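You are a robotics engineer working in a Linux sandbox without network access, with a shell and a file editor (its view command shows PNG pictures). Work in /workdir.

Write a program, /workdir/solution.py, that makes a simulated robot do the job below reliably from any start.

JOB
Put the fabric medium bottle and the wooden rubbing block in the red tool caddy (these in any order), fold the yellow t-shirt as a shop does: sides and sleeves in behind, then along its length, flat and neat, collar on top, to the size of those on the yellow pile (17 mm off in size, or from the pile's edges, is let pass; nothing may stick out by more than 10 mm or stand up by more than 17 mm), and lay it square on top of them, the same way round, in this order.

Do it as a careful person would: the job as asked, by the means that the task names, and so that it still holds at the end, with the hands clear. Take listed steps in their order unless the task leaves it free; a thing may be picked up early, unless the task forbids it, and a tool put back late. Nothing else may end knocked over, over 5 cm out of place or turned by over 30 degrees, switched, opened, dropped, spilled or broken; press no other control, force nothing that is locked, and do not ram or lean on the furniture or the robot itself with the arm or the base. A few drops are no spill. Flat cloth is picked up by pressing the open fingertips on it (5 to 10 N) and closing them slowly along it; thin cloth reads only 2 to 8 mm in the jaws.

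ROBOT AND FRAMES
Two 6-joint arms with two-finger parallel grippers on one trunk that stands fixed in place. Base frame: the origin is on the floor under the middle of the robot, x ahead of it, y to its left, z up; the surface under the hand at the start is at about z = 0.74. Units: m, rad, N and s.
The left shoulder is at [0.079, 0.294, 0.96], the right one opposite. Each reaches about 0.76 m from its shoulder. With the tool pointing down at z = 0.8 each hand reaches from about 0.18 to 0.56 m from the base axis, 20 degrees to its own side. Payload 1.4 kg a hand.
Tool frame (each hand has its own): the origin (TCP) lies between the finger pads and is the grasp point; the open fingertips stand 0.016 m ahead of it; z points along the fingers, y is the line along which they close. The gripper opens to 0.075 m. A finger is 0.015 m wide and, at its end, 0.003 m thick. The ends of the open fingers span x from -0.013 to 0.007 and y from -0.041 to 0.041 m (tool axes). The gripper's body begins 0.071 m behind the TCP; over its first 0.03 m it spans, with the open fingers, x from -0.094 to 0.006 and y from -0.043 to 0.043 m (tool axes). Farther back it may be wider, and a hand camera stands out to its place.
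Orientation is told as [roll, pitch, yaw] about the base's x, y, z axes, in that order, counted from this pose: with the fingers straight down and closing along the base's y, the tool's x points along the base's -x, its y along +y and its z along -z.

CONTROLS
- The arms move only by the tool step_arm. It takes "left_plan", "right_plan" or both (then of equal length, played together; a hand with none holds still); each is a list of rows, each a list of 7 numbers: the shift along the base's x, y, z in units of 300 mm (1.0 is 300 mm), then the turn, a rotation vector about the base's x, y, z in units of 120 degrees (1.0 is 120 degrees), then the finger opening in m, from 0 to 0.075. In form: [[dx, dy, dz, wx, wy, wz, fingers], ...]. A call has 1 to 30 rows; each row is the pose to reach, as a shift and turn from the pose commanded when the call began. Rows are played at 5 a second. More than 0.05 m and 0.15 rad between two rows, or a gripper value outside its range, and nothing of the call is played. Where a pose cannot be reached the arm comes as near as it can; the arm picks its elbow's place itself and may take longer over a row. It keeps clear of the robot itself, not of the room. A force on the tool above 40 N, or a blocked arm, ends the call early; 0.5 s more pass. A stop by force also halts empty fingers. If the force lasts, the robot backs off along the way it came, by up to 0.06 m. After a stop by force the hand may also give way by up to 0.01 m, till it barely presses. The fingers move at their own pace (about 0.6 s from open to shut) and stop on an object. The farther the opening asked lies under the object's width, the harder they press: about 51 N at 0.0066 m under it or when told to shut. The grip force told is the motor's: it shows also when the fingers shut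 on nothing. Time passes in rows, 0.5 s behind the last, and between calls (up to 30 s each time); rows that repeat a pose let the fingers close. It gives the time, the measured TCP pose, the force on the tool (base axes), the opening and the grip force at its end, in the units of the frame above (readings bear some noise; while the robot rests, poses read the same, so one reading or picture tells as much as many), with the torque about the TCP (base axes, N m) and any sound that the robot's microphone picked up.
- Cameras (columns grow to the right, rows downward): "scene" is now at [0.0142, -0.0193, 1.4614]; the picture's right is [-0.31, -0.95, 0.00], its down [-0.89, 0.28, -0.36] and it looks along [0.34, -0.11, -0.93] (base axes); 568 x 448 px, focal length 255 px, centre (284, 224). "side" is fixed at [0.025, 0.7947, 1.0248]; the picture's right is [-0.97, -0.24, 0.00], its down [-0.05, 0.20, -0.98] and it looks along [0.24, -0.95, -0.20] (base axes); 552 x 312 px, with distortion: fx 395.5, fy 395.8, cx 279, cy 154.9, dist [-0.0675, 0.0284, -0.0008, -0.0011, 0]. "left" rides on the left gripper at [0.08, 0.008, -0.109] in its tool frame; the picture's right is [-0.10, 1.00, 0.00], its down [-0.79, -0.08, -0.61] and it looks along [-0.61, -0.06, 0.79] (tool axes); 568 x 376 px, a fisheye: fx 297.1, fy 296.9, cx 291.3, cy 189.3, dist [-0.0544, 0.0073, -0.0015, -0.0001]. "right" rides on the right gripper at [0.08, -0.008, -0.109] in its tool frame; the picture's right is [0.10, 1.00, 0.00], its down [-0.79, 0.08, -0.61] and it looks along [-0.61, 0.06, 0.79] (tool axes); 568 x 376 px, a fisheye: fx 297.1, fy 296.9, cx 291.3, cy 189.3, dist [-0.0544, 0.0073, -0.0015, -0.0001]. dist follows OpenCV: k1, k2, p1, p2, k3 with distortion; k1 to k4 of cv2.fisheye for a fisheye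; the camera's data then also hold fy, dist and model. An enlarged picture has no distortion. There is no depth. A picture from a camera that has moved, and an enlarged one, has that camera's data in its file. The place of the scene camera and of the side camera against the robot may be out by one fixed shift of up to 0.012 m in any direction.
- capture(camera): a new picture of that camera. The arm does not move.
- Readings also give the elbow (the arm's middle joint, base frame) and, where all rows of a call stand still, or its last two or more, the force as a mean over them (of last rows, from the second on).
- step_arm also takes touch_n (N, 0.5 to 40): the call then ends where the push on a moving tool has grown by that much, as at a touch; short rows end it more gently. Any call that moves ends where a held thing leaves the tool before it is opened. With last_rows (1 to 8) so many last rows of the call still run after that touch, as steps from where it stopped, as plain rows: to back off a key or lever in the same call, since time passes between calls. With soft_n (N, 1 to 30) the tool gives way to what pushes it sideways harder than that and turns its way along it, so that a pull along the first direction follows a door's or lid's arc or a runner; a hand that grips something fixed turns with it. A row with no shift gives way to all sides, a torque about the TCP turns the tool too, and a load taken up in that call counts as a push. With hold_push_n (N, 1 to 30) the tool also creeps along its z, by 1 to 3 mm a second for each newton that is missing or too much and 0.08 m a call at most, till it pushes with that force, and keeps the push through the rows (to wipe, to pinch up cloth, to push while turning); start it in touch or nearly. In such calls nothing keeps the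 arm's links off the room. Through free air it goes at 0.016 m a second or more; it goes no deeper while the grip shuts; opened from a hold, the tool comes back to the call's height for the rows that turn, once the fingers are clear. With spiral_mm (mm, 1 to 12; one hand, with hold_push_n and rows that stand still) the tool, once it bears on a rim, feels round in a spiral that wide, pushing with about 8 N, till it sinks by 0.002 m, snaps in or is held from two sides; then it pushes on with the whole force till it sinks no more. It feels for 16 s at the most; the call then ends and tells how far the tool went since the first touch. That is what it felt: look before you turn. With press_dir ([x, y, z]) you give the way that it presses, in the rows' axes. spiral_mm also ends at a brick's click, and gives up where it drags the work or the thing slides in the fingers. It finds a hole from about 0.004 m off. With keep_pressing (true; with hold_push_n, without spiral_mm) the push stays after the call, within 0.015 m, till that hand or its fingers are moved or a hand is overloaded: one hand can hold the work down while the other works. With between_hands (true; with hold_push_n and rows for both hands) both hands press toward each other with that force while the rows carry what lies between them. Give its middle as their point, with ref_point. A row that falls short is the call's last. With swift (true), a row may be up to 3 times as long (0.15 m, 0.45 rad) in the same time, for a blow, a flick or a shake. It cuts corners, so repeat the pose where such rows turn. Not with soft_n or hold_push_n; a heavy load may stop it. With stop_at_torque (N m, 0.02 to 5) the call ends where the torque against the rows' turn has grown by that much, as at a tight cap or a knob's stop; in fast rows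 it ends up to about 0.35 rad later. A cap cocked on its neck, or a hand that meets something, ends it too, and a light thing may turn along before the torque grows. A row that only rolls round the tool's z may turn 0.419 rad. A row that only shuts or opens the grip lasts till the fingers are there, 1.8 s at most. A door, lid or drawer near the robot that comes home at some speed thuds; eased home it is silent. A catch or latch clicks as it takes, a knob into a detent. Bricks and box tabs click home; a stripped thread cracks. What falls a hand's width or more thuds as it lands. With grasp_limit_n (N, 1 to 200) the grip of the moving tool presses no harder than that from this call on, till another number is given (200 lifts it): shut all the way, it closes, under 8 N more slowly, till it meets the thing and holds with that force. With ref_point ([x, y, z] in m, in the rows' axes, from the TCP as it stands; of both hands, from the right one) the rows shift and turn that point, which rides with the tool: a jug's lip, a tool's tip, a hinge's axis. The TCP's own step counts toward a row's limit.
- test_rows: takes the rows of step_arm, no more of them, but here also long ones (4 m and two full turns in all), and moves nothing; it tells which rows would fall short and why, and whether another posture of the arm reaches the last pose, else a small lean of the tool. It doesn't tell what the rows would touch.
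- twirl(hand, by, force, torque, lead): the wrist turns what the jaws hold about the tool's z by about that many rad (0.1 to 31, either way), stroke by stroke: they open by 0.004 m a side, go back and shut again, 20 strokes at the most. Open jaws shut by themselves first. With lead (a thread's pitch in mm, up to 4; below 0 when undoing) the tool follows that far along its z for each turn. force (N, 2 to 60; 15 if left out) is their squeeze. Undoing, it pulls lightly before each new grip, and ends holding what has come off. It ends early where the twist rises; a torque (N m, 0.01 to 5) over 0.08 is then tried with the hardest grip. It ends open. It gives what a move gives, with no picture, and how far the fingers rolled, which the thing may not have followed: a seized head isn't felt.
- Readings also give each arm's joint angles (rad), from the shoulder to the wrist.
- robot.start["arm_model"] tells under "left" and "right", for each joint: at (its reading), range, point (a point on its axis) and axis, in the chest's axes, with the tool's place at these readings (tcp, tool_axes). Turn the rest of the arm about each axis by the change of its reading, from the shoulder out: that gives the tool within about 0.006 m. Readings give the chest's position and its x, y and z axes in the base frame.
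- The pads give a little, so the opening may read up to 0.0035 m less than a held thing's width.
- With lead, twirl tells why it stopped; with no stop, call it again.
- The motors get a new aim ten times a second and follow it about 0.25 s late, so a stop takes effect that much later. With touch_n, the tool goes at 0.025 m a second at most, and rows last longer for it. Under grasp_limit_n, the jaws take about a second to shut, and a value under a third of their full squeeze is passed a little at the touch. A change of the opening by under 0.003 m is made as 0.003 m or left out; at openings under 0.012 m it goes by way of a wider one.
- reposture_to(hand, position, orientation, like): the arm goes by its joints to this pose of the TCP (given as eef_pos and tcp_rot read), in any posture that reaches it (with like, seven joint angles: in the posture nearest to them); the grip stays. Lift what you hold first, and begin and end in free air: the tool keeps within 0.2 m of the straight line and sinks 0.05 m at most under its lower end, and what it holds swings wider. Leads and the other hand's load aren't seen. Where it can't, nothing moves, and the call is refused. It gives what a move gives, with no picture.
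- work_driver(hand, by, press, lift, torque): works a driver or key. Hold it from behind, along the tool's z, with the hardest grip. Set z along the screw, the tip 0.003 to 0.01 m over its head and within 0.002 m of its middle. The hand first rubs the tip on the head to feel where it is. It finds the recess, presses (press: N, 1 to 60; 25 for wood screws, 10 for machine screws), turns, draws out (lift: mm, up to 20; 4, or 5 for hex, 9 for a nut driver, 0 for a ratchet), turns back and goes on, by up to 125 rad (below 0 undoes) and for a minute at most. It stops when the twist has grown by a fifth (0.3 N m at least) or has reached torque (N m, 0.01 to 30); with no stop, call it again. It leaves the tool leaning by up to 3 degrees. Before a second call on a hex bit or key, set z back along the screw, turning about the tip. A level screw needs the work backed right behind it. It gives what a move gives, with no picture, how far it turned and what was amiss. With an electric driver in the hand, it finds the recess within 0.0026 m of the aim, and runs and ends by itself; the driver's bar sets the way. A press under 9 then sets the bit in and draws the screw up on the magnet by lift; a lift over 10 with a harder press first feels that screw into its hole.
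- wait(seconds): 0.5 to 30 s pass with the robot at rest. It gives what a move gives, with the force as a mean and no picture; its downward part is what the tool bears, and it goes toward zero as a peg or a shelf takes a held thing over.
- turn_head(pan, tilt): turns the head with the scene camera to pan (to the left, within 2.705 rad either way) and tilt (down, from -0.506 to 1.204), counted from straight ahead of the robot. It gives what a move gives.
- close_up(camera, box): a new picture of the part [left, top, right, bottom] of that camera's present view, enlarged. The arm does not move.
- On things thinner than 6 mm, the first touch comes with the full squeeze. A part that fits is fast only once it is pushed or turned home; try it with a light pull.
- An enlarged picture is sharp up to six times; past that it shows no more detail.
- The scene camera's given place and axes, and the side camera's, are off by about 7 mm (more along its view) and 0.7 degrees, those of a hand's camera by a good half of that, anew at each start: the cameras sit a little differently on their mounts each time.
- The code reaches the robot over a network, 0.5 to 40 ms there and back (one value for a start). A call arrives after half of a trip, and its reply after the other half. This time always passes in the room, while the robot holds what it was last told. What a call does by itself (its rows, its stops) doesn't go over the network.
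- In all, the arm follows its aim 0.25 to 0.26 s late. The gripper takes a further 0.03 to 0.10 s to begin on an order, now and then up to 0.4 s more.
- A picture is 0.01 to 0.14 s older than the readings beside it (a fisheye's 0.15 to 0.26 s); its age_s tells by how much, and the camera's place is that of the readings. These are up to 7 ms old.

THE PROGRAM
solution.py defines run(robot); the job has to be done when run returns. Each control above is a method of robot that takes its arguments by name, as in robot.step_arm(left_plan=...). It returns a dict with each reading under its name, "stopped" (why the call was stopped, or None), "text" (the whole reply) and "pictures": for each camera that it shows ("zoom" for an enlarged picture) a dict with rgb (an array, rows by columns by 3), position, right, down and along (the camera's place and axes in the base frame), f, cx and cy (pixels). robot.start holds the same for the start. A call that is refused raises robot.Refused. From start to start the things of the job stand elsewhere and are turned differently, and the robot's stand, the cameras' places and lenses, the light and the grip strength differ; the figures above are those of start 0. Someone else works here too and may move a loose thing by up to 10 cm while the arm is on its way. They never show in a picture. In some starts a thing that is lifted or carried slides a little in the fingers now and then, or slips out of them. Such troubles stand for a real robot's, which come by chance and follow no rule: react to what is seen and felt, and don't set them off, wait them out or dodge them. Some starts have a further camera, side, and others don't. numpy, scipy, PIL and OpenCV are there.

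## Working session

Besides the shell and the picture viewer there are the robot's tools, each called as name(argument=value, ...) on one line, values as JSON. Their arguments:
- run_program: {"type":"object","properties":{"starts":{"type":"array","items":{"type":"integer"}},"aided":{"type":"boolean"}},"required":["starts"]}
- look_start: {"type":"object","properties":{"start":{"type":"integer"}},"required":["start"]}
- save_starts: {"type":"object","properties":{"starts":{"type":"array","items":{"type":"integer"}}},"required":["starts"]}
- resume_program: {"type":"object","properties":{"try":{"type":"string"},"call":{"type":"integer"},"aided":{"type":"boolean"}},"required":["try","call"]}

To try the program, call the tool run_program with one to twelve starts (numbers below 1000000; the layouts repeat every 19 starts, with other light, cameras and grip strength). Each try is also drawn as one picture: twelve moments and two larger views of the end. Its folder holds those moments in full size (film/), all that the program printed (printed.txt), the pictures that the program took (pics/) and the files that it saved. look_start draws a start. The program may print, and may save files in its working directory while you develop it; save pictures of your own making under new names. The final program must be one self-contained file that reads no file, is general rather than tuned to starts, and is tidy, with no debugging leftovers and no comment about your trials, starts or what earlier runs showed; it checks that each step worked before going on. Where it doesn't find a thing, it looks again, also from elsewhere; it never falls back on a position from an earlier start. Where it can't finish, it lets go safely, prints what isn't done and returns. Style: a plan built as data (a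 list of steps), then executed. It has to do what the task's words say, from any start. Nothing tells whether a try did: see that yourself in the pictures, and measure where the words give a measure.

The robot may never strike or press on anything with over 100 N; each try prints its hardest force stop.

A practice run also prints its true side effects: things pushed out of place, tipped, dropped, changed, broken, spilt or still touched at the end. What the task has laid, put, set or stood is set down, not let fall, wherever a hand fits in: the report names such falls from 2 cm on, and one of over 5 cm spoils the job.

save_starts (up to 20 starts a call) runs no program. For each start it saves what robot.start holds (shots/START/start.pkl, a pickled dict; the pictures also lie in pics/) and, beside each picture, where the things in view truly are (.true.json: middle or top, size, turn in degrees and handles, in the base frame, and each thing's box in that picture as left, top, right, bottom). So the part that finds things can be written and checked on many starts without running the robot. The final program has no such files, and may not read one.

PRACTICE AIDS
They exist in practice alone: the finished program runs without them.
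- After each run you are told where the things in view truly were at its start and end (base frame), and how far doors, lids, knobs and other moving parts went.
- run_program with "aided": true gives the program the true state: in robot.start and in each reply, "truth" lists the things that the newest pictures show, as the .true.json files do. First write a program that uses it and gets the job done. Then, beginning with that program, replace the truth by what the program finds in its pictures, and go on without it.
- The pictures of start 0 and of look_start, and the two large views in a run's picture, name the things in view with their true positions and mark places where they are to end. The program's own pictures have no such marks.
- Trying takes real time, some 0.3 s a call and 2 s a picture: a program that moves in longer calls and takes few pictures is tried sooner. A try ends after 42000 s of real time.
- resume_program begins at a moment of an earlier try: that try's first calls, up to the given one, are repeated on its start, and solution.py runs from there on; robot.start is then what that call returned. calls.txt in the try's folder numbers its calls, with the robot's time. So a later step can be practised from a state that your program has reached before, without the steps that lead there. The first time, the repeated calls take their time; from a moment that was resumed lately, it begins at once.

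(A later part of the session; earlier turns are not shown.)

```bash
cd /workdir; cat src/d_arms.py src/e_job.py
```

```text
# ---------------------------------------------------------------- arms

SHOULDERS = {"left": np.array([0.06, 0.3, 0.96]), "right": np.array([0.06, -0.3, 0.96])}
OTHER = {"left": "right", "right": "left"}
UPPER_ARM, FOREARM, CRANK = 0.264, np.hypot(0.245, 0.06), np.arctan2(0.06, 0.245)
JOINT_LOWS = np.array([-1.536, 0.035, -1.536, 0.035, -2.059]) + 0.05
JOINT_HIGHS = np.array([2.059, 3.054, 1.536, 3.107, 2.059]) - 0.05
LEAST_SLACK = 0.022
FINGERS_DOWN = np.diag([-1.0, 1.0, -1.0])
TCP_TO_TIP = np.array([-0.003, 0.0, 0.016])
# What sticks out of a hand, in tool axes from the fingertips: the wrist, the camera, the racks and
# the heels of the fingers; and the room that each, and last the wrist's motor, needs from things.
HAND_PARTS = np.array([(-0.041, 0, -0.1823), (0.083, 0, -0.125), (-0.04, 0.08, -0.10), (-0.04, -0.08, -0.10),
                       (-0.091, 0.043, -0.087), (-0.091, -0.043, -0.087)])
PART_ROOM = np.array([0.05, 0.028, 0.02, 0.02, 0.008, 0.008, 0.046])
WRIST_MOTOR = 0.06
# The room that the upper arm, the forearm and the hand's parts need from the other arm.
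ARM_ROOM = np.array([0.085] * 4 + [0.065] + [0.075] * 5 + [0.05] + [0.075, 0.025, 0.02, 0.02, 0.012, 0.012, 0.02])
# Boxes as (least corner, greatest corner).
TABLE = (-1, -2, 0), (2, 2, TABLE_Z + 0.008)
PLATFORM = (-1, -0.46, 0), (0.178, 0.46, 0.842)
ROW_SHIFT, ROW_TURN = 0.043, 0.14
# How far an arm may lie from its readings, as a shift and an angle for each joint, and how much of that is play.
ARM_ERRORS = np.array([0.012, 0.01, 0.008, *np.radians([0.7, 0.4, 0.9, 3.0, 2.0, 1.5])])
ARM_PLAY = np.array([0.0015, 0.0015, 0.001, *np.radians([0.1, 0.1, 0.1, 0.5, 0.45, 0.4])])
DOWNWARD = {"press_dir": [0, 0, -1]}


def lean_changes(most_yaw, most_roll):
    """Changes of (yaw, pitch, roll), the least disturbing first."""
    changes = np.stack(np.meshgrid(np.arange(-most_yaw, most_yaw + 1, 6), np.arange(-60, 61, 2),
                                   np.arange(-most_roll, most_roll + 1, 3)), -1).reshape(-1, 3)
    return changes[np.argsort(np.square(changes * [1.5, 1, 1]).sum(1), kind="stable")]


ANY_CHANGES, PINCH_CHANGES = lean_changes(12, 63), lean_changes(48, 0)


def attitude(lean):
    """Tool axes for (yaw, pitch, roll). Pitch swings the fingertips ahead, roll swings them to the left."""
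    yaw, pitch, roll = np.moveaxis(np.asarray(lean, float), -1, 0)
    return Rotation.from_euler("ZXY", np.stack([yaw, roll, -pitch], -1), degrees=True).as_matrix() @ FINGERS_DOWN


@dataclass(frozen=True)
class Pose:
    """Where the fingertips are, how the hand leans and how far it is open."""
    tip: np.ndarray
    lean: np.ndarray
    opening: float

    @property
    def tcp(self):
        return self.tip - attitude(self.lean) @ TCP_TO_TIP

    def shifted(self, shift):
        return replace(self, tip=self.tip + shift)

    def opened(self, opening):
        return replace(self, opening=opening)

    def towards(self, other, part):
        return Pose(self.tip + part * (other.tip - self.tip),
                    np.add(self.lean, part * np.subtract(other.lean, self.lean)), other.opening)

    def row_to(self, other):
        turn = Rotation.from_matrix(attitude(other.lean) @ attitude(self.lean).T).as_rotvec()
        return [*(other.tcp - self.tcp) / 0.3, *turn / np.radians(120), other.opening]


PARKED = {"left": Pose(np.array([0.38, 0.42, 1.12]), (15, 60, 0), 0.045),
          "right": Pose(np.array([0.42, -0.42, 1.28]), (-15, 80, 0), 0.045)}


def arm_shape(hand, tip, axes):
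    """For each set of tool axes: points along the arm, and how much more it could stretch (0 past a joint's end)."""
    parts = tip + HAND_PARTS @ axes.transpose(0, 2, 1)
    wrist = parts[:, 0] - SHOULDERS[hand]
    azimuth = np.arctan2(wrist[:, 1], wrist[:, 0])
    turned = Rotation.from_euler("z", -azimuth[:, None]).as_matrix() @ axes @ FINGERS_DOWN
    pitch = np.arctan2(turned[:, 0, 2], turned[:, 2, 2])
    # Places in the arm's plane are complex numbers: up + outward * 1j.
    far = wrist[:, 2] + 1j * (np.hypot(wrist[:, 0], wrist[:, 1]) - 0.02) + 0.074 * np.exp(1j * pitch)
    bend = np.arccos(np.clip((abs(far) ** 2 - UPPER_ARM ** 2 - FOREARM ** 2) / (2 * UPPER_ARM * FOREARM), -1, 1))
    shoulder = np.angle(far) - np.angle(UPPER_ARM + FOREARM * np.exp(1j * bend))
    joints = np.stack([shoulder, bend + CRANK, pitch + np.pi - shoulder - bend - CRANK,
                       np.arccos(np.clip(turned[:, 1, 2], -1, 1)), np.arctan2(turned[:, 1, 0], turned[:, 1, 1])], 1)
    chain = np.hstack([np.outer(np.exp(1j * shoulder), np.linspace(0.05, UPPER_ARM, 5)),
                       far[:, None] - np.outer(np.exp(1j * (shoulder + bend + CRANK)), np.linspace(0.245, 0, 6)),
                       (far - (0.074 - 1j * WRIST_MOTOR) * np.exp(1j * pitch))[:, None]])
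    outward, azimuth = chain.imag + 0.02, azimuth[:, None]
    links = SHOULDERS[hand] + np.stack([outward * np.cos(azimuth), outward * np.sin(azimuth), chain.real], -1)
    within = ((joints > JOINT_LOWS) & (joints < JOINT_HIGHS)).all(1)
    return np.concatenate([links[:, :-1], parts, links[:, -1:]], 1), (UPPER_ARM + FOREARM - abs(far)) * within


def leverage(hand, pose):
    """How the fingertips shift and turn with a shift of the whole arm and with an error in each of its six joints."""
    axes, shoulder = attitude([pose.lean]), SHOULDERS[hand]
    elbow, forearm, wrist = arm_shape(hand, pose.tip, axes)[0][0, [4, 10, 11]]
    across = normed(np.cross(UP, wrist - shoulder))
    joints = np.array([UP, across, across, across, normed(np.cross(across, wrist - forearm)), axes[0, :, 2]])
    levers = pose.tip - np.array([shoulder, shoulder, elbow, forearm, wrist, wrist])
    return np.hstack([np.eye(6, 3), np.hstack([np.cross(joints, levers), joints]).T])


def spaced(at, ends, pace):
    """Evenly spaced rows ({hand: pose}) from one row to another."""
    need = 0.0
    for hand, end in ends.items():
        yaw, pitch, roll = np.radians(np.abs(np.subtract(end.lean, at[hand].lean)))
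        need = max(need, np.linalg.norm(end.tip - at[hand].tip) / pace, np.hypot(yaw + pitch, roll) / ROW_TURN)
    count = max(1, int(np.ceil(need - 1e-6)))
    return [{hand: at[hand].towards(end, k / count) for hand, end in ends.items()} for k in range(1, count + 1)]


class Arms:
    """Moves the hands. Places are as the scene camera sees them; `errors` are what the arms' readings miss of that."""

    def __init__(self, robot):
        self.robot = robot
        self.reading = robot.start
        self.obstacles = {"table": TABLE, "platform": PLATFORM}
        self.errors = {hand: np.zeros(9) for hand in HANDS}
        self.doubts = {hand: np.diag(ARM_ERRORS) ** 2 for hand in HANDS}
        self.aim = {hand: self.measured(hand) for hand in HANDS}

    def width(self, hand):
        return self.reading[hand + "_width"]

    def offset(self, hand, pose):
        """How far the fingertips truly lie from where they are read, in some pose."""
        return leverage(hand, pose)[:3] @ self.errors[hand]

    def as_read(self, hand, pose):
        return pose.shifted(-self.offset(hand, pose))

    def read(self, hand):
        turn = Rotation.from_euler("xyz", self.reading[hand + "_tcp_rot"])
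        yaw, roll, pitch = turn.as_euler("ZXY", degrees=True)
        tip = self.reading[hand + "_eef_pos"] + turn.apply(FINGERS_DOWN @ TCP_TO_TIP)
        return Pose(tip, np.array([yaw, -pitch, roll]), min(self.width(hand), 0.075))

    def measured(self, hand):
        pose = self.read(hand)
        return pose.shifted(self.offset(hand, pose))

    def levelled(self, hand, pose):
        """The pose, rolled against the hand's present error, so that both fingertips are truly as high."""
        twist = np.degrees(leverage(hand, pose)[3:5] @ self.errors[hand])
        error = self.measured(hand).lean[2] - self.aim[hand].lean[2] + twist @ unit(pose.lean[0])
        return replace(pose, lean=pose.lean - np.clip([0, 0, error], -7, 7))

    def set_errors(self, hand, errors):
        self.aim[hand] = self.aim[hand].shifted(leverage(hand, self.aim[hand])[:3] @ (errors - self.errors[hand]))
        self.errors[hand] = errors

    def correct(self, hand, shift):
        """Notes that the whole arm lies so much farther on than was thought."""
        self.set_errors(hand, self.errors[hand] + np.pad(shift, (0, 6)))

    def calibrate(self, hand, view, outline):
        """Weighs what a hand's camera shows of an outline against what is known of the arm (a Kalman step).

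        Returns the view from where the camera truly is, or None if the outline is not seen.
        """
        pose = self.read(hand)
        levers, doubt = leverage(hand, pose), self.doubts[hand] + np.diag(ARM_PLAY) ** 2
        expected, spread = levers @ self.errors[hand], levers @ doubt @ levers.T
        view, tip = view.moved(expected, pose.tip), pose.tip + expected[:3]
        fit = register(view, outline, tip, spread, noise=5.0)
        if fit.matched < 160 or np.linalg.norm(fit.motion[:3]) > 0.04:
            return None
        gain = doubt @ levers.T
        self.set_errors(hand, self.errors[hand] + gain @ np.linalg.solve(spread, fit.motion))
        self.doubts[hand] = doubt - gain @ np.linalg.solve(np.eye(6) + fit.knowledge @ spread, fit.knowledge) @ gain.T
        return view.moved(fit.motion, tip)

    def allows(self, hand, tip, leans, other=None, margin=0.005, slack=LEAST_SLACK):
        """For each lean, whether the hand can be at tip with it, clear of things and of the other hand's pose."""
        leans = np.atleast_2d(leans)
        offset = self.offset(hand, Pose(tip, leans[0], 0.0))
        points, spare = arm_shape(hand, tip - offset, attitude(leans))
        free = spare > slack
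        parts = points[:, -len(PART_ROOM):]
        for low, high in [PLATFORM, *(np.subtract(box, offset) for box in self.obstacles.values())]:
            free &= (np.linalg.norm(parts - np.clip(parts, low, high), axis=2) > PART_ROOM).all(1)
        if other is not None:
            others = arm_shape(OTHER[hand], self.as_read(OTHER[hand], other).tip, attitude([other.lean]))[0][0]
            gaps = np.linalg.norm(points[free][:, :, None] - others, axis=3) - ARM_ROOM - ARM_ROOM[:, None]
            free[free] = (gaps > margin).all((1, 2))
        return free

    def posture(self, hand, pose, changes=ANY_CHANGES, **limits):
        """The pose, leaning as little otherwise as the arm needs; None if no lean will do."""
        for some in np.split(changes, [1, 100, 500, 1500, 3000, 6000]):
            if len(some):
                free = self.allows(hand, pose.tip, pose.lean + some, **limits)
                if free.any():
                    return replace(pose, lean=pose.lean + some[free.argmax()])
        return None

    def move(self, ways, pace=ROW_SHIFT):
        """Takes each hand through its list of poses, leaning as it has to. Returns whether they got through."""
        for margin in (0.005, 0.02, 0.035):
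            rows = self._route(ways, pace, margin)
            samples = [rows[k] for k in np.linspace(0, len(rows) - 1, min(len(rows), 30)).round().astype(int)]
            if "fall short" not in self.robot.test_rows(**self._plans(samples))["text"]:
                return self.play(rows)
        raise Trouble("an arm finds no clear way")

    def _route(self, ways, pace, margin):
        """The rows along the ways. Where both hands move, the left one makes room for the right one."""
        rows, at = [], self.aim
        for leg in zip(*ways.values()):
            ends = dict(zip(ways, leg))
            for row in spaced(at, ends, pace):
                for hand in sorted(row, reverse=True):
                    other = None if hand == "right" and "left" in row else {**self.aim, **row}[OTHER[hand]]
                    row[hand] = (self.posture(hand, row[hand], other=other, margin=margin)
                                 or self.posture(hand, row[hand], other=other, margin=-0.01, slack=0.008) or row[hand])
                rows.append(row)
            at = ends
        return rows

    def _plans(self, rows):
        starts = {hand: self.as_read(hand, self.aim[hand]) for hand in rows[0]}
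        return {hand + "_plan": [start.row_to(self.as_read(hand, row[hand])) for row in rows] for hand, start in starts.items()}

    def play(self, rows, pace=ROW_SHIFT, **options):
        """Plays rows ({hand: pose}) as they are. Returns whether they ran to their end."""
        rows = [row for at, ends in zip([self.aim] + rows, rows) for row in spaced(at, ends, pace)]
        for part in np.array_split(np.array(rows), -(-len(rows) // 30)):
            self.reading = self.robot.step_arm(**self._plans(part), **options)
            ended = self.reading["stopped"] is None and "out of reach" not in self.reading["text"]
            for hand, pose in part[-1].items():
                self.aim[hand] = pose if ended else self.measured(hand).opened(pose.opening)
                if "hold_push_n" in options:
                    sink = self.measured(hand).tip[2] - 0.006 - self.aim[hand].tip[2]
                    self.aim[hand] = self.aim[hand].shifted(sink * UP)
            if not ended:
                return False
        return True

    def settle(self, goals, keep=np.eye(3)):
        """Takes up most of the lag of the soft joints. `keep` projects out directions that must not be forced."""
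        misses = {hand: keep @ (goal.tip - self.measured(hand).tip) for hand, goal in goals.items()}
        row = {hand: self.aim[hand].shifted(np.clip(0.7 * miss, -0.012, 0.012))
               for hand, miss in misses.items() if np.linalg.norm(miss) > 0.0035}
        if row:
            self.play([row])

    def grip(self, hands, opening, **options):
        return self.play([{hand: self.aim[hand].opened(opening) for hand in hands}], **options)

    def touch_down(self, hands, force):
        """Lets the hands creep down until they press with the force. Returns whether all of them do."""
        for _ in range(6):
            heights = {hand: self.measured(hand).tip[2] for hand in hands}
            self.play([{hand: self.aim[hand] for hand in hands}] * 3, hold_push_n=force, **DOWNWARD)
            hands = [hand for hand, z in heights.items()
                     if z - self.measured(hand).tip[2] > 0.0015 or self.reading[hand + "_wrist_force"][2] < force]
            if not hands:
                break
        return not hands

    def park(self, hands=HANDS, rise=0.05):
        """Takes the hands out of the scene camera's way, where the commanded poses are set anew."""
        self.move({hand: [self.aim[hand].shifted(rise * UP), PARKED[hand]] for hand in hands})
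        for hand in hands:
            turn = Rotation.from_matrix(attitude(self.aim[hand].lean) @ FINGERS_DOWN)
            self.reading = self.robot.reposture_to(
                hand=hand, position=self.as_read(hand, self.aim[hand]).tcp.tolist(),
                orientation=turn.as_euler("xyz").tolist(), like=list(self.reading[hand + "_joint angles"]))

# ---------------------------------------------------------------- the job

class Job:
    """The robot, and what is known of the table."""

    def __init__(self, robot):
        self.robot = robot
        self.arms = Arms(robot)
        self.overview = None
        self.scene_error = np.zeros(6)
        self.camera_shifts = {hand: [] for hand in HANDS}
        self.table_edge = None
        self.shirt = None
        self.pile = None
        self.pile_top = None
        self.pile_home = None
        self.caddy = None
        self.things = {}

    def scene_view(self, picture):
        view = View(picture)
        return view.moved(self.scene_error, view.position)

    def look_round(self):
        self.overview = self.scene_view(self.robot.capture(camera="scene")["pictures"]["scene"])
        return self.overview

    def look(self, box):
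        """An enlarged scene picture of a box on the table."""
        corners = [(x, y, z) for x in box[:2] for y in box[2:] for z in (TABLE_Z, TABLE_Z + 0.1)]
        pixels = np.clip(self.overview.project(corners), 0, self.overview.light.shape[::-1]).astype(int)
        reply = self.robot.close_up(camera="scene", box=[*pixels.min(0).tolist(), *pixels.max(0).tolist()])
        return self.scene_view(reply["pictures"]["zoom"])

    def sight(self, hand, outline):
        """Learns where a hand truly is from how its camera sees a known outline. Returns its view if it does."""
        view, pose = View(self.robot.capture(camera=hand)["pictures"][hand]), self.arms.read(hand)
        axes, shifts = attitude(pose.lean), self.camera_shifts[hand]
        if pose.opening > 0.04 and self.arms.aim[hand].opening > 0.04 and pose.tip[2] > CLOTH_Z + 0.04:
            fingertips = pose.tip + [(0.01, side * (pose.opening / 2 + 0.0015), 0) for side in (1, -1)] @ axes.T
            shift = camera_shift(view, fingertips)
            shifts += [] if shift is None else [shift @ axes]
        view.position = view.position + axes @ np.median(shifts or [np.zeros(3)], 0)
        return self.arms.calibrate(hand, view, outline)

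    def approach(self, goals):
        """Brings the hands in from above and from the left, which takes up the play in the joints alike each time."""
        self.arms.move({hand: [goal.shifted(raised(0.028 * unit(heading(goal.tip - SHOULDERS[hand]) + 90), 0.02)), goal]
                        for hand, goal in goals.items()})

    def home_in(self, goals, outline):
        """Brings the hands to their goals, looks, and returns how far each trails its command."""
        self.approach(goals)
        for hand in goals:
            self.sight(hand, outline)
        return {hand: self.arms.measured(hand).tip - self.arms.aim[hand].tip for hand in goals}

    def avoid(self, name, points, top):
        box = box_round(points, 0.0)
        self.arms.obstacles[name] = ((box[0], box[2], 0.0), (box[1], box[3], top))

    def set_pile(self, frame, top):
        self.pile, self.pile_top = frame, top
        self.avoid("pile", frame.at(CORNERS * [FOLDED_LENGTH, FOLDED_WIDTH]), top)


def shirt_box(frame):
    return box_round(frame.place(SHIRT_OUTLINE), 0.03)


def see_print(job, near, z):
    """Looks for the print on top of the pile, first near a point, then all over the table. Also returns the view."""
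    for _ in range(3):
        box = box_round(near, 0.19)
        view = job.look(box)
        for oval in find_prints(view, box, z):
            if not is_shirts_print(job, oval) and np.linalg.norm(oval.origin - near) < 0.12:
                return oval, view
        ovals = find_prints(job.look(TABLE_AREA), TABLE_AREA, z)
        near = next((oval.at(-PRINT_ON_PILE) for oval in ovals if not is_shirts_print(job, oval)), near)
    raise Trouble("the pile is not in view")


def is_shirts_print(job, oval):
    return job.shirt is not None and abs(job.shirt.local(oval.origin)[1]) < 0.12


def see_pile(job, near):
    """The frame of the top shirt of the pile: the origin in its middle, u toward the collar."""
    oval, view = see_print(job, near, PILE_Z)
    guess = oval.shifted(-PRINT_ON_PILE)
    return (fit_outline(view, guess, PILE_OUTLINE) or [guess])[0]


def survey(job):
    """Finds the shirt, the pile and the table's edge, and brings the cameras and the hands to agree."""
    arms = job.arms
    arms.park(rise=0.0)
    for pan, tilt in ((-0.15, 1.0), (-0.3, 1.1), (0.0, 0.9)):
        job.robot.turn_head(pan=pan, tilt=tilt)
        guess = guess_shirt(job.look_round())
        view = guess and job.look(shirt_box(guess))
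        fit = guess and fit_outline(view, guess, SHIRT_OUTLINE, tilt=0.02)
        if fit:
            break
    else:
        raise Trouble("no flat t-shirt in view")
    shirt, job.scene_error = fit
    outline = chart(view.moved(job.scene_error, view.position), shirt_box(shirt), CLOTH_Z)
    arms.move({"left": [Pose(raised(shirt.at((0.1, 0.15)), 0.88), (-30, 0, 0), 0.045)],
               "right": [Pose(raised(shirt.at((0.28, -0.13)), 0.88), (0, 20, 0), 0.045)]})
    for hand in HANDS:
        job.sight(hand, outline)
    common = np.mean([arms.offset(hand, arms.aim[hand]) for hand in HANDS], 0) @ LEVEL
    job.scene_error[:3] -= common
    job.shirt = Frame(shirt.origin - common[:2], shirt.angle)
    for hand in HANDS:
        arms.correct(hand, -common)
    arms.park(rise=0.0)

    view = job.look_round()
    green = view.patches(view.colour("table"), TABLE_AREA, [TABLE_Z], 0.01, cell=0.002)[0]
    job.table_edge = np.percentile(green[:, 0], 0.2)
    arms.obstacles["wall"] = ((-1, -2, 0), (2, green[:, 1].min() + 0.008, 2))
    others = [patch.mean(0) for patch in cloth_patches(view, TABLE_AREA, [PILE_Z], 0.02, cell=0.003)
              if np.linalg.norm(patch.mean(0) - job.shirt.at(SHIRT_MIDDLE)) > 0.2]
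    job.pile_home = see_pile(job, (others or [job.shirt.origin])[0])
    job.set_pile(job.pile_home, PILE_Z)


# ---------------------------------------------------------------- the caddy

@dataclass(frozen=True)
class Thing:
    """Something to be put away. `place` and `set_yaws` are in the caddy's frame."""
    name: str
    find: object
    size: tuple
    height: float
    grip_height: float
    opening: float
    place: tuple
    set_yaws: tuple


BOTTLE = Thing("bottle", find_bottle, (0.04, 0.04), 0.1, 0.046, 0.075, (-0.05, 0.008), (-10, -30, 10))
BLOCK = Thing("block", find_block, (0.07, 0.042), 0.034, 0.026, 0.064, (0.032, -0.003), (12, 24, 36))
CARRY_HEIGHT = 0.08
CADDY_VIEWPOINT = (-0.05, -0.15)


def in_caddy(job, frame):
    return (abs(job.caddy.local(frame.origin)) < CADDY_SIZE / 2 - 0.015).all()


def look_for(job, thing):
    """Looks for a thing and the caddy, first where they are kept, then all over the table."""
    middle = job.shirt.at(SHIRT_MIDDLE)
    for box in ((job.table_edge - 0.01, middle[0] + 0.17, middle[1] + 0.08, middle[1] + 0.52),
                (job.table_edge - 0.01, middle[0] + 0.35, middle[1] - 0.3, middle[1] + 0.6)):
        view = job.look(box)
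        job.caddy = find_caddy(view, box) or job.caddy
        job.things = {other: other.find(view, box) for other in (BOTTLE, BLOCK)}
        if job.things[thing] and job.caddy:
            job.avoid("caddy", job.caddy.at(CORNERS * CADDY_SIZE), TABLE_Z + CADDY_HEIGHT)
            return job.things[thing]
    return None


def finger_room(job, thing, grip):
    """The least gap between the open fingers, set round `grip`, and whatever stands beside a thing."""
    fingers = grip.at([(0, side * (thing.opening / 2 + 0.003)) for side in (1, -1)])
    others = [(frame, other.size) for other, frame in job.things.items() if frame and other is not thing]
    return min(np.linalg.norm(np.maximum(abs(frame.local(fingers)) - np.divide(size, 2), 0), axis=1).min()
               for frame, size in others + [(job.caddy, CADDY_SIZE)])


def roomiest(job, thing, grip):
    """The grip, shifted sideways so that a finger beside a neighbour goes down the middle of the gap."""
    play = (thing.opening - thing.size[1]) / 2
    return grip.shifted((0, max(np.linspace(-0.005, 0.005, 11), key=lambda aside: min(
        finger_room(job, thing, grip.shifted((0, aside))), play - abs(aside)))))


def hold_pose(thing, point, floor, lean):
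    return Pose(raised(point, TABLE_Z + floor + thing.grip_height) + attitude(lean) @ TCP_TO_TIP, lean, thing.opening)


def grips(job, thing, frame):
    """The left hand's poses for taking a thing and for setting it in the caddy, with one pitch for both."""
    azimuth = heading(frame.origin - SHOULDERS["left"][:2])
    if thing is BOTTLE:
        yaws = sorted(0.7 * azimuth + np.array(sorted(range(-80, 81, 10), key=abs)),
                      key=lambda yaw: -min(finger_room(job, thing, Frame(frame.origin, yaw)), 0.025))
    else:
        yaws = [(frame.angle - azimuth + 70) % 180 + azimuth - 70]
    for yaw, pitch, set_yaw in itertools.product(yaws, sorted(range(-36, 40, 2), key=abs), thing.set_yaws):
        poses = (hold_pose(thing, roomiest(job, thing, Frame(frame.origin, yaw)).origin, 0.0, (yaw, pitch, 0)),
                 hold_pose(thing, job.caddy.at(thing.place), 0.004, (job.caddy.angle + set_yaw, pitch, 0)))
        if all(job.arms.allows("left", pose.tip, pose.lean)[0] for pose in poses):
            return poses
    raise Trouble(f"the {thing.name} is out of reach")


def left_hand_view(job):
    return job.sight("left", job.shirt.place(SHIRT_OUTLINE))


def hover_over(job, thing, frame):
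    """Brings the left hand over a thing, following it if it has been moved. Returns where it is."""
    for _ in range(3):
        take, _ = grips(job, thing, frame)
        job.arms.move({"left": [replace(take, tip=raised(take.tip, max(TABLE_Z + thing.height + 0.03, 0.825)))]})
        view = left_hand_view(job)
        seen = thing.find(view, box_round(frame.origin, 0.15)) if view else frame
        if seen is None or np.linalg.norm(seen.origin - frame.origin) < 0.025:
            return seen
        frame = seen
    return None


def holds(job, thing):
    return abs(job.arms.width("left") - thing.size[1]) < 0.011


def pick_up(job, thing, take):
    """Lowers the open fingers round a thing, a little to one side if a finger lands on something, and lifts it."""
    arms = job.arms
    arms.move({"left": [replace(take, tip=raised(take.tip, arms.aim["left"].tip[2]))]}, 0.03)
    for aside in (0.0, -0.004, 0.004, -0.008):
        above = take.shifted(raised(aside * unit(take.lean[0] + 90), thing.height - thing.grip_height + 0.034))
        arms.move({"left": [above]}, 0.03)
        for _ in range(2):
            arms.settle({"left": above}, keep=LEVEL)
        sink = arms.measured("left").tip[2] - take.tip[2]
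        arms.play([{"left": arms.aim["left"].shifted(-sink * UP)}], pace=0.01, touch_n=12)
        if arms.measured("left").tip[2] < take.tip[2] + 0.009:
            arms.grip(["left"], 0.0, grasp_limit_n=35)
            return holds(job, thing) and arms.move({"left": [take.shifted(CARRY_HEIGHT * UP).opened(0.0)]}, 0.03)
        arms.play([{"left": arms.aim["left"].shifted(0.02 * UP)}])
    return False


def set_in_caddy(job, thing, put):
    """Looks at the caddy from beside it, then lowers what the left hand holds onto its floor."""
    arms = job.arms
    above = put.shifted(CARRY_HEIGHT * UP).opened(0.0)
    if not arms.move({"left": [replace(above, tip=raised(job.caddy.at(CADDY_VIEWPOINT), above.tip[2]))]}, 0.03):
        return
    view = left_hand_view(job)
    caddy = view and find_caddy(view, box_round(job.caddy.origin, 0.25)) or job.caddy
    above = above.shifted(raised(caddy.at(thing.place) - job.caddy.at(thing.place), 0.0))
    if not arms.move({"left": [above.shifted(raised(-0.1 * caddy.axes[1], 0.0)), above]}, 0.03):
        return
    for _ in range(2):
        arms.settle({"left": above})
        arms.play([{"left": arms.aim["left"].shifted(-(CARRY_HEIGHT + 0.012) * UP)}], pace=0.008, touch_n=6)
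        if arms.measured("left").tip[2] < put.tip[2] + 0.024 or not holds(job, thing):
            return
        inward = caddy.at(np.multiply(thing.place, (0.6, 0))) - caddy.at(thing.place)
        arms.play([{"left": above}, {"left": (above := above.shifted(raised(inward, 0.0)))}], pace=0.03)


def set_down_and_clear(job, hand, thing):
    """Lowers whatever the hand still holds until it is borne, opens the fingers and parks the hand."""
    arms = job.arms
    lowest = TABLE_Z + thing.grip_height - 0.024
    if holds(job, thing) and arms.measured(hand).tip[2] > lowest + 0.036:
        arms.play([{hand: replace(arms.aim[hand], tip=raised(arms.aim[hand].tip, lowest))}], pace=0.008, touch_n=6)
    arms.grip([hand], max(0.056, arms.aim[hand].opening), grasp_limit_n=200)
    arms.park([hand], rise=max(0.88 - arms.aim[hand].tip[2], 0.0))


def put_in_caddy(job, thing):
    for _ in range(6):
        frame = look_for(job, thing)
        if frame is None:
            continue
        if in_caddy(job, frame):
            job.avoid(thing.name, frame.at(CORNERS * 0.024), TABLE_Z + thing.height + 0.004)
            return
        frame = hover_over(job, thing, frame)
        if frame:
            take, put = grips(job, thing, frame)
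            if pick_up(job, thing, take):
                set_in_caddy(job, thing, put)
        set_down_and_clear(job, "left", thing)
    raise Trouble(f"the {thing.name} is not in the caddy")
```

```bash
cd /workdir; cat src/f_fold.py src/g_run.py
```

```text
# ---------------------------------------------------------------- cloth

PINCH_OPENING, PINCH_PUSH = 0.045, 5
FOUR_PLIES, BOTH_PLIES, ONE_PLY = 0.003, 0.0023, 0.0013
RIDGE, HOVER = 0.018, 0.062


def touching_height(pose):
    """How high the fingertips' middle is when their lowest corner is on the cloth."""
    return CLOTH_Z + np.abs(np.sin(np.radians(pose.lean[1:]))) @ [0.01, pose.opening / 2]


def pinch_pose(job, hand, point, yaw, pitch, **limits):
    pose = Pose(raised(point, CLOTH_Z + 0.005), np.array([yaw, pitch, 0]), PINCH_OPENING)
    return job.arms.posture(hand, pose, PINCH_CHANGES, **limits)


def press_on(job, poses, lags):
    """Sets the open fingertips on the cloth, level, and learns the arms' error in height from the touch."""
    arms = job.arms
    job.approach({hand: pose.shifted(0.04 * UP - lags[hand]) for hand, pose in poses.items()})
    arms.play([{hand: arms.levelled(hand, pose).shifted(0.01 * UP - lags[hand]) for hand, pose in poses.items()}], pace=0.02)
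    if arms.touch_down(poses, PINCH_PUSH):
        for hand, pose in poses.items():
            arms.correct(hand, np.clip(touching_height(pose) - arms.measured(hand).tip[2], -0.02, 0.02) * UP)


def pinch(job, places, outline, least=BOTH_PLIES, along=np.zeros(3)):
    """Presses the open fingertips on the cloth and closes them along it.

    places gives each hand's (point, yaw, pitch); outline is cloth for the hands' cameras to go by.
    In the direction `along` both hands have to miss their points alike.
    """
    arms, misses = job.arms, {}
    poses = {hand: pinch_pose(job, hand, *place) or pinch_pose(job, hand, *place, slack=0.012)
             for hand, place in places.items()}
    if None in poses.values():
        raise Trouble("the shirt is out of reach")
    lags = job.home_in({hand: pose.shifted(HOVER * UP) for hand, pose in poses.items()}, outline)
    for attempt in range(4):
        for _ in range(4):
            press_on(job, poses, lags)
            for hand, pose in poses.items():
                if along.any():
                    job.sight(hand, outline)
                misses[hand] = LEVEL @ (arms.measured(hand).tip - pose.tip)
            print("misses", misses)
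            if all(np.linalg.norm(misses[hand]) < 0.007 for hand in poses) and np.ptp(np.dot(list(misses.values()), along)) < 0.0015:
                break
            others = [misses[hand] @ along * along for hand in misses if hand not in poses]
            lags = {hand: lags[hand] + misses[hand] - sum(others) for hand in poses}
            arms.play([{hand: arms.aim[hand].shifted(0.03 * UP) for hand in poses}])
        else:
            press_on(job, poses, lags)
        arms.grip(poses, 0.0, hold_push_n=PINCH_PUSH, **DOWNWARD)
        poses = {hand: pose.opened(pose.opening + 0.005) for hand, pose in poses.items()
                 if not (least if attempt < 2 else ONE_PLY) <= arms.width(hand) < 0.016}
        if not poses:
            return
        arms.play([{hand: arms.aim[hand].shifted(rise * UP).opened(pose.opening) for hand, pose in poses.items()}
                   for rise in (0.01, 0.04)])
    raise Trouble("the fingers get no hold on the shirt")


def carry_cloth(job, ways, pace):
    if not job.arms.move(ways, pace):
        raise Trouble("an arm was stopped while it carried the shirt")
    if min(map(job.arms.width, ways)) < 0.001:
        raise Trouble("the shirt slipped out of the fingers")


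def let_go(job, outward):
    """Opens the fingers so that they wipe the pinched ridge outward, and takes the hands away."""
    arms, outward = job.arms, raised(outward, 0.0)
    arms.move({hand: [arms.aim[hand].shifted(0.008 * outward).opened(0.024)] for hand in HANDS})
    arms.move({hand: [arms.aim[hand].shifted(0.008 * outward + 0.03 * UP)] for hand in HANDS}, pace=0.02)
    arms.park(rise=0.06)


# ---------------------------------------------------------------- the sides

HEM_POINT, SHOULDER_POINT = np.array([0.028, 0.092]), np.array([0.392, 0.092])
NEAREST_HEM, STRIP_ANGLE, STRIP_Y = 0.24, -5.0, 0.02
TAUT = 0.012
# The way of the held line as (distance to the right of where it ends, height): hanging free, down to
# the right so that the right side lies face down, and back over it so that the left side goes under.
ZIGZAG = [(0.0, 0.355)] * 4 + [(0.066, 0.312), (0.217, 0.166), (0.184, 0.166), (0.095, 0.052), (0.06, 0.026), (RIDGE, 0.012)]
TRAILING = {"left": -30, "right": 0}


def locate_shirt(job, guess, outline):
    for _ in range(2):
        view = job.look(shirt_box(guess))
        fit = fit_outline(view, guess, outline)
        if fit:
            return fit[0], chart(view, shirt_box(fit[0]), CLOTH_Z)
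        guess = guess_shirt(job.look_round()) or guess
    raise Trouble("the shirt does not lie flat where it can be seen")


def take_hem(job):
    """Pinches the left fold line at the hem, and draws the shirt in till the right hand reaches its other end."""
    arms = job.arms
    shirt, outline = locate_shirt(job, job.shirt, SHIRT_OUTLINE)
    pinch(job, {"left": (shirt.at(HEM_POINT), shirt.angle, 0)}, outline)
    draw = (HEM_POINT - SHIRT_MIDDLE) / np.linalg.norm(HEM_POINT - SHIRT_MIDDLE)
    for pull in np.arange(0, 0.16, 0.005):
        job.shirt = shirt.shifted(pull * draw)
        right = pinch_pose(job, "right", job.shirt.at(SHOULDER_POINT), shirt.angle, 25, slack=0.035)
        if job.shirt.origin[0] < 0.212 or (right and right.lean[1] < 34):
            break
    hem = arms.measured("left").tip + raised(job.shirt.origin - shirt.origin, 0.008)
    left = Pose(hem, np.array([*arms.aim["left"].lean[:2], -10]), 0.0)
    right = pinch_pose(job, "right", job.shirt.at(SHOULDER_POINT), shirt.angle, 25)
    carry_cloth(job, {"left": [arms.posture("left", left, other=right, margin=0.025) or left]}, 0.02)


def take_shoulder(job):
    job.shirt, outline = locate_shirt(job, job.shirt, SHIRT_OUTLINE[SHIRT_OUTLINE[:, 0] > 0.24])
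    pinch(job, {"right": (job.shirt.at(SHOULDER_POINT), job.shirt.angle, 25)}, outline)


def fold_sides(job):
    """Lifts the shirt by the held line and lays it down in a zigzag, which puts both sides in behind."""
    arms = job.arms
    y = min(STRIP_Y, arms.obstacles["caddy"][0][1] - 0.015)
    crease = Frame(np.array([np.clip(job.table_edge, NEAREST_HEM, NEAREST_HEM + 0.015), y]), STRIP_ANGLE)
    held = {hand: arms.measured(hand) for hand in HANDS}
    line = held["right"].tip - held["left"].tip
    ways = {}
    for hand, u in (("left", -TAUT / 2), ("right", np.linalg.norm(line) + TAUT / 2)):
        lean = np.array([arms.aim[hand].lean[0] + crease.angle - heading(line), arms.aim[hand].lean[1], 0])
        ways[hand] = [replace(arms.aim[hand], tip=held[hand].tip + 0.04 * UP)]
        ways[hand] += [Pose(raised(crease.at((HEM_POINT[0] + u, -aside)), CLOTH_Z + height), lean, 0.0)
                       for aside, height in ZIGZAG]
        ways[hand][-3:] = [replace(pose, lean=lean + (0, 0, TRAILING[hand])) for pose in ways[hand][-3:]]
    carry_cloth(job, {hand: way[:5] for hand, way in ways.items()}, pace=0.025)
    job.hook("hung")
    carry_cloth(job, {hand: way[5:7] for hand, way in ways.items()}, pace=0.025)
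    job.hook("reversal")
    carry_cloth(job, {hand: way[7:] for hand, way in ways.items()}, pace=0.025)
    across = raised(crease.axes[1], 0.0)
    arms.settle({hand: way[-1] for hand, way in ways.items()}, keep=np.outer(across, across))
    job.hook("draped")
    let_go(job, crease.axes[1])
    job.shirt = crease.shifted((STRIP.length, -FOLDED_WIDTH / 2))


@dataclass(frozen=True)
class Shape:
    """The shirt at one stage of folding: how long it is from the collar's tips, and how thick."""
    length: float
    thickness: float


STRIP, PACKET = Shape(0.45, 0.011), Shape(0.235, 0.024)


def shirt_points(job, shape):
    """The points that the partly folded shirt covers, and its edges in space."""
    middle = job.shirt.shifted((-shape.length / 2, 0))
    box = box_round(middle.at(CORNERS * [shape.length, FOLDED_WIDTH]), 0.06)
    for _ in range(2):
        view = job.look(box)
        patches = cloth_patches(view, box, [CLOTH_Z + 0.4 * shape.thickness], shape.length / 10)
        if patches:
            points = min(patches, key=lambda patch: np.linalg.norm(patch.mean(0) - middle.origin))
            inside, outline = cKDTree(points[::7]), []
            for part, inner in ((0.4, False), (1.0, True)):
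                edges = chart(view, box, CLOTH_Z + part * shape.thickness)
                cover = inside.query_ball_point(edges[:, :2], 0.01, return_length=True)
                outline.append(edges[(cover > 0) & ((cover > 36) == inner)])
            return points, np.vstack(outline)
        box = TABLE_AREA
    raise Trouble("the shirt is not in view")


def side_line(frame, points, side, length):
    """A frame along the left (1) or right (-1) edge of the shirt, and how far the edge strays from it."""
    u, v = frame.local(points).T
    stations = np.arange(0.05 - length, -0.055, 0.01)
    edge = np.array([side * np.max(side * v[abs(u - station) < 0.002], initial=-1.0) for station in stations])
    slope, offset = np.polyfit(stations, edge, 1)
    stray = np.abs(edge - offset - slope * stations).max()
    return Frame(frame.at((0, offset)), frame.angle + np.degrees(np.arctan(slope))), stray


def measure_shirt(job, shape):
    """Sets the frame of the folded shirt (its origin between the collar's tips), and returns its width and its edges."""
    points, outline = shirt_points(job, shape)
    for _ in range(2):
        u, v = job.shirt.local(points).T
        job.shirt = job.shirt.shifted((np.mean([u[(side * v > 0) & (side * v < 0.07)].max() for side in (1, -1)]), 0))
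        left, right = (side_line(job.shirt, points, side, shape.length)[0] for side in (1, -1))
        job.shirt = Frame((left.origin + right.origin) / 2, (left.angle + right.angle) / 2)
    return np.linalg.norm(left.at((-shape.length / 2, 0)) - right.at((-shape.length / 2, 0))), outline


# ---------------------------------------------------------------- the length

# How far the last fold lies from the collar's tips, and each pinch from the middle line.
FOLD_FROM_COLLAR, PINCH_ASIDE = 0.229, 0.055
# How the hands are held across the shirt, as (yaw, pitch): leaning apart, with their bodies side by side.
CROSS_LEANS = {"left": (-98, 38), "right": (78, 36)}
# The way of the held fold as (distance toward the collar, height): up and on till the hem stands on
# its edge, then back, which tips the hem over. Both ends stay on the table, and so the sides stay in.
TUCKING = [(0.005, 0.035), (0.06, 0.115), (0.135, 0.162), (0.06, 0.152), (-0.1, 0.15), (-0.14, 0.1), (-0.165, 0.04), (-0.19, 0.016)]


def pinch_across(job, u, outline, least):
    """Pinches the folded shirt near both its sides. Returns where in its frame each hand holds it."""
    pinch(job, {hand: (job.shirt.at((u, side * PINCH_ASIDE)), *CROSS_LEANS[hand]) for hand, side in SIDES.items()},
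          outline, least=least, along=raised(job.shirt.axes[0], 0.0))
    return {hand: job.shirt.local(job.arms.measured(hand).tip) for hand in HANDS}


def held_pose(hand, point, z):
    return Pose(raised(point, z), np.array([*CROSS_LEANS[hand], 0]), 0.0)


def fold_length(job):
    """Lifts the middle of the shirt and lays the collar half over the hem half."""
    _, outline = measure_shirt(job, STRIP)
    held = pinch_across(job, -FOLD_FROM_COLLAR, outline, FOUR_PLIES)
    print("held", held)
    ways = {hand: [held_pose(hand, job.shirt.at((u - FOLD_FROM_COLLAR, held[hand][1] + 0.002 * side)), CLOTH_Z + height)
                   for u, height in TUCKING] for hand, side in SIDES.items()}
    carry_cloth(job, {hand: way[:6] for hand, way in ways.items()}, 0.03)
    job.hook("back")
    carry_cloth(job, {hand: way[6:] for hand, way in ways.items()}, 0.025)
    let_go(job, -job.shirt.axes[0])
    job.shirt = job.shirt.shifted((TUCKING[-1][0] - RIDGE, 0))
    job.hook("folded")


# ---------------------------------------------------------------- the pile

PRESS_SPOTS, PRESS_FORCE = [(0, 0), (-0.03, 0.015), (-0.05, 0.03)], 9


def press_poses(job, goal):
    """The right hand's poses on top of the pile, where it lies now and at goal, with the fingertips side by side."""
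    for spot, yaw, pitch in itertools.product(PRESS_SPOTS, (0, -10, 10, -20, 20), sorted(range(-20, 42, 4), key=abs)):
        poses = [Pose(raised(frame.at(spot), job.pile_top + 0.003), np.array([frame.angle + yaw, pitch, 0]), 0.075)
                 for frame in (job.pile, goal)]
        if all(job.arms.allows("right", pose.tip, pose.lean)[0] for pose in poses):
            return poses
    raise Trouble("the pile is out of reach")


def slide_pile(job, goal):
    """Presses the fingertips on the pile and slides it to goal."""
    arms = job.arms
    start, end = press_poses(job, goal)
    arms.move({"right": [start.shifted(0.07 * UP), start.shifted(0.025 * UP)]})
    arms.play([{"right": arms.levelled("right", start).shifted(0.012 * UP)}])
    if arms.touch_down(["right"], PRESS_FORCE):
        way = end.tip - start.tip
        target = arms.measured("right").tip + way + 0.003 * normed(way)
        lean = arms.aim["right"].lean + end.lean - start.lean
        for _ in range(3):
            miss = LEVEL @ (target - arms.measured("right").tip)
            if np.linalg.norm(miss) > 0.004:
                arms.play([{"right": Pose(arms.aim["right"].tip + miss, lean, end.opening)}], pace=0.015,
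                          hold_push_n=PRESS_FORCE, **DOWNWARD)
        job.set_pile(goal, job.pile_top)
    eased = replace(arms.aim["right"], tip=raised(arms.measured("right").tip, arms.aim["right"].tip[2]))
    arms.play([{"right": eased}, {"right": eased.shifted(0.04 * UP)}], pace=0.015)
    arms.park(["right"], rise=0.04)


def fetch_pile(job):
    """Slides the pile up beside the shirt."""
    width, _ = measure_shirt(job, PACKET)
    job.pile_home = see_pile(job, job.pile.origin)
    job.set_pile(job.pile_home, PILE_Z)
    goal = Frame(np.array([max(0.345, job.table_edge + 0.06), 0.0]), STRIP_ANGLE)
    overlap = job.shirt.local(goal.at(CORNERS * [FOLDED_LENGTH, FOLDED_WIDTH]))[:, 1].max() + width / 2
    goal = Frame(goal.origin - (0, overlap + 0.036), goal.angle)
    for _ in range(4):
        slide_pile(job, goal)
        job.set_pile(see_pile(job, job.pile.origin), PILE_Z)
        if np.linalg.norm(job.pile.origin - goal.origin) < 0.022 and abs(job.pile.angle - goal.angle) < 9:
            return
    raise Trouble("the pile does not come within reach of both hands")


SHOULDERS_FROM_COLLAR, COLLAR_ON_PILE = 0.062, 0.1095
# The way of the held shoulders as (distance short of where they end, height over the pile).
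LAYING = [(0.165, 0.19)] * 4 + [(0.165, 0.16), (0.1, 0.135), (0.04, 0.08), (0.0, 0.022)]


def lay_on_pile(job):
    """Lifts the folded shirt by both shoulders, with the hem under them, and lays it on the pile, fold first."""
    arms, pile = job.arms, job.pile
    _, outline = measure_shirt(job, PACKET)
    held = pinch_across(job, -SHOULDERS_FROM_COLLAR, np.vstack([outline, pile.place(PILE_OUTLINE)]), FOUR_PLIES)
    print("held", held)
    job.hook("pinched")
    ways = {}
    for hand, side in SIDES.items():
        u, v = held[hand] + (0, 0.002 * side)
        ways[hand] = [held_pose(hand, job.shirt.at((u - back, v)), CLOTH_Z + height)
                      for back, height in ((0.0, 0.035), (0.06, 0.13), (0.11, 0.23))]
        ways[hand] += [held_pose(hand, pile.at((COLLAR_ON_PILE + u - RIDGE - short, v)), PILE_Z + height)
                       for short, height in LAYING]
    carry_cloth(job, {hand: way[:3] for hand, way in ways.items()}, 0.025)
    job.hook("lifted")
    carry_cloth(job, {hand: way[3:-3] for hand, way in ways.items()}, 0.025)
    job.hook("over")
    carry_cloth(job, {hand: way[-3:] for hand, way in ways.items()}, 0.022)
    arms.settle({hand: way[-1] for hand, way in ways.items()})
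    job.hook("laid")
    arms.play([{hand: arms.aim[hand].shifted(raised(0.004 * k * pile.axes[0], 0.0)).opened(0.008 * k + 0.006) for hand in HANDS}
               for k in range(1, 6)])
    job.hook("opened")
    arms.play([{hand: arms.aim[hand].shifted(0.04 * UP) for hand in HANDS}], pace=0.02)
    arms.park(rise=0.04)
    job.shirt = None
    job.set_pile(pile, PILE_Z + 0.022)
    job.hook("done")


def return_pile(job):
    """Slides the pile back to its place, following it by the print of the shirt that now lies on top."""
    home = job.pile_home
    marker, _ = see_print(job, job.pile.origin, job.pile_top)
    slip, twist = marker.local(job.pile.origin), job.pile.angle - marker.angle
    for _ in range(3):
        slide_pile(job, home)
        marker, _ = see_print(job, job.pile.origin, job.pile_top)
        job.set_pile(Frame(marker.at(slip), marker.angle + twist), job.pile_top)
        if np.linalg.norm(job.pile.origin - home.origin) < 0.025 and abs(job.pile.angle - home.angle) < 12:
            return
    raise Trouble("the pile is not back in its place")


# ---------------------------------------------------------------- the plan

PLAN = [
    ("look over the table", survey),
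    ("put the bottle in the caddy", put_in_caddy, BOTTLE),
    ("put the block in the caddy", put_in_caddy, BLOCK),
    ("take the shirt by the hem", take_hem),
    ("take the shirt by the shoulder", take_shoulder),
    ("fold the sides and sleeves in behind", fold_sides),
    ("fold the shirt along its length", fold_length),
    ("draw the pile within reach of both hands", fetch_pile),
    ("lay the shirt on the pile", lay_on_pile),
    ("slide the pile back to its place", return_pile),
]


def run(robot):
    job = Job(robot)
    for number, (name, action, *arguments) in enumerate(PLAN):
        try:
            action(job, *arguments)
        except (Trouble, robot.Refused) as trouble:
            print(f"Stopped: {trouble}. Not done: " + "; ".join(step[0] for step in PLAN[number:]) + ".")
            return
    print("Done.")
```

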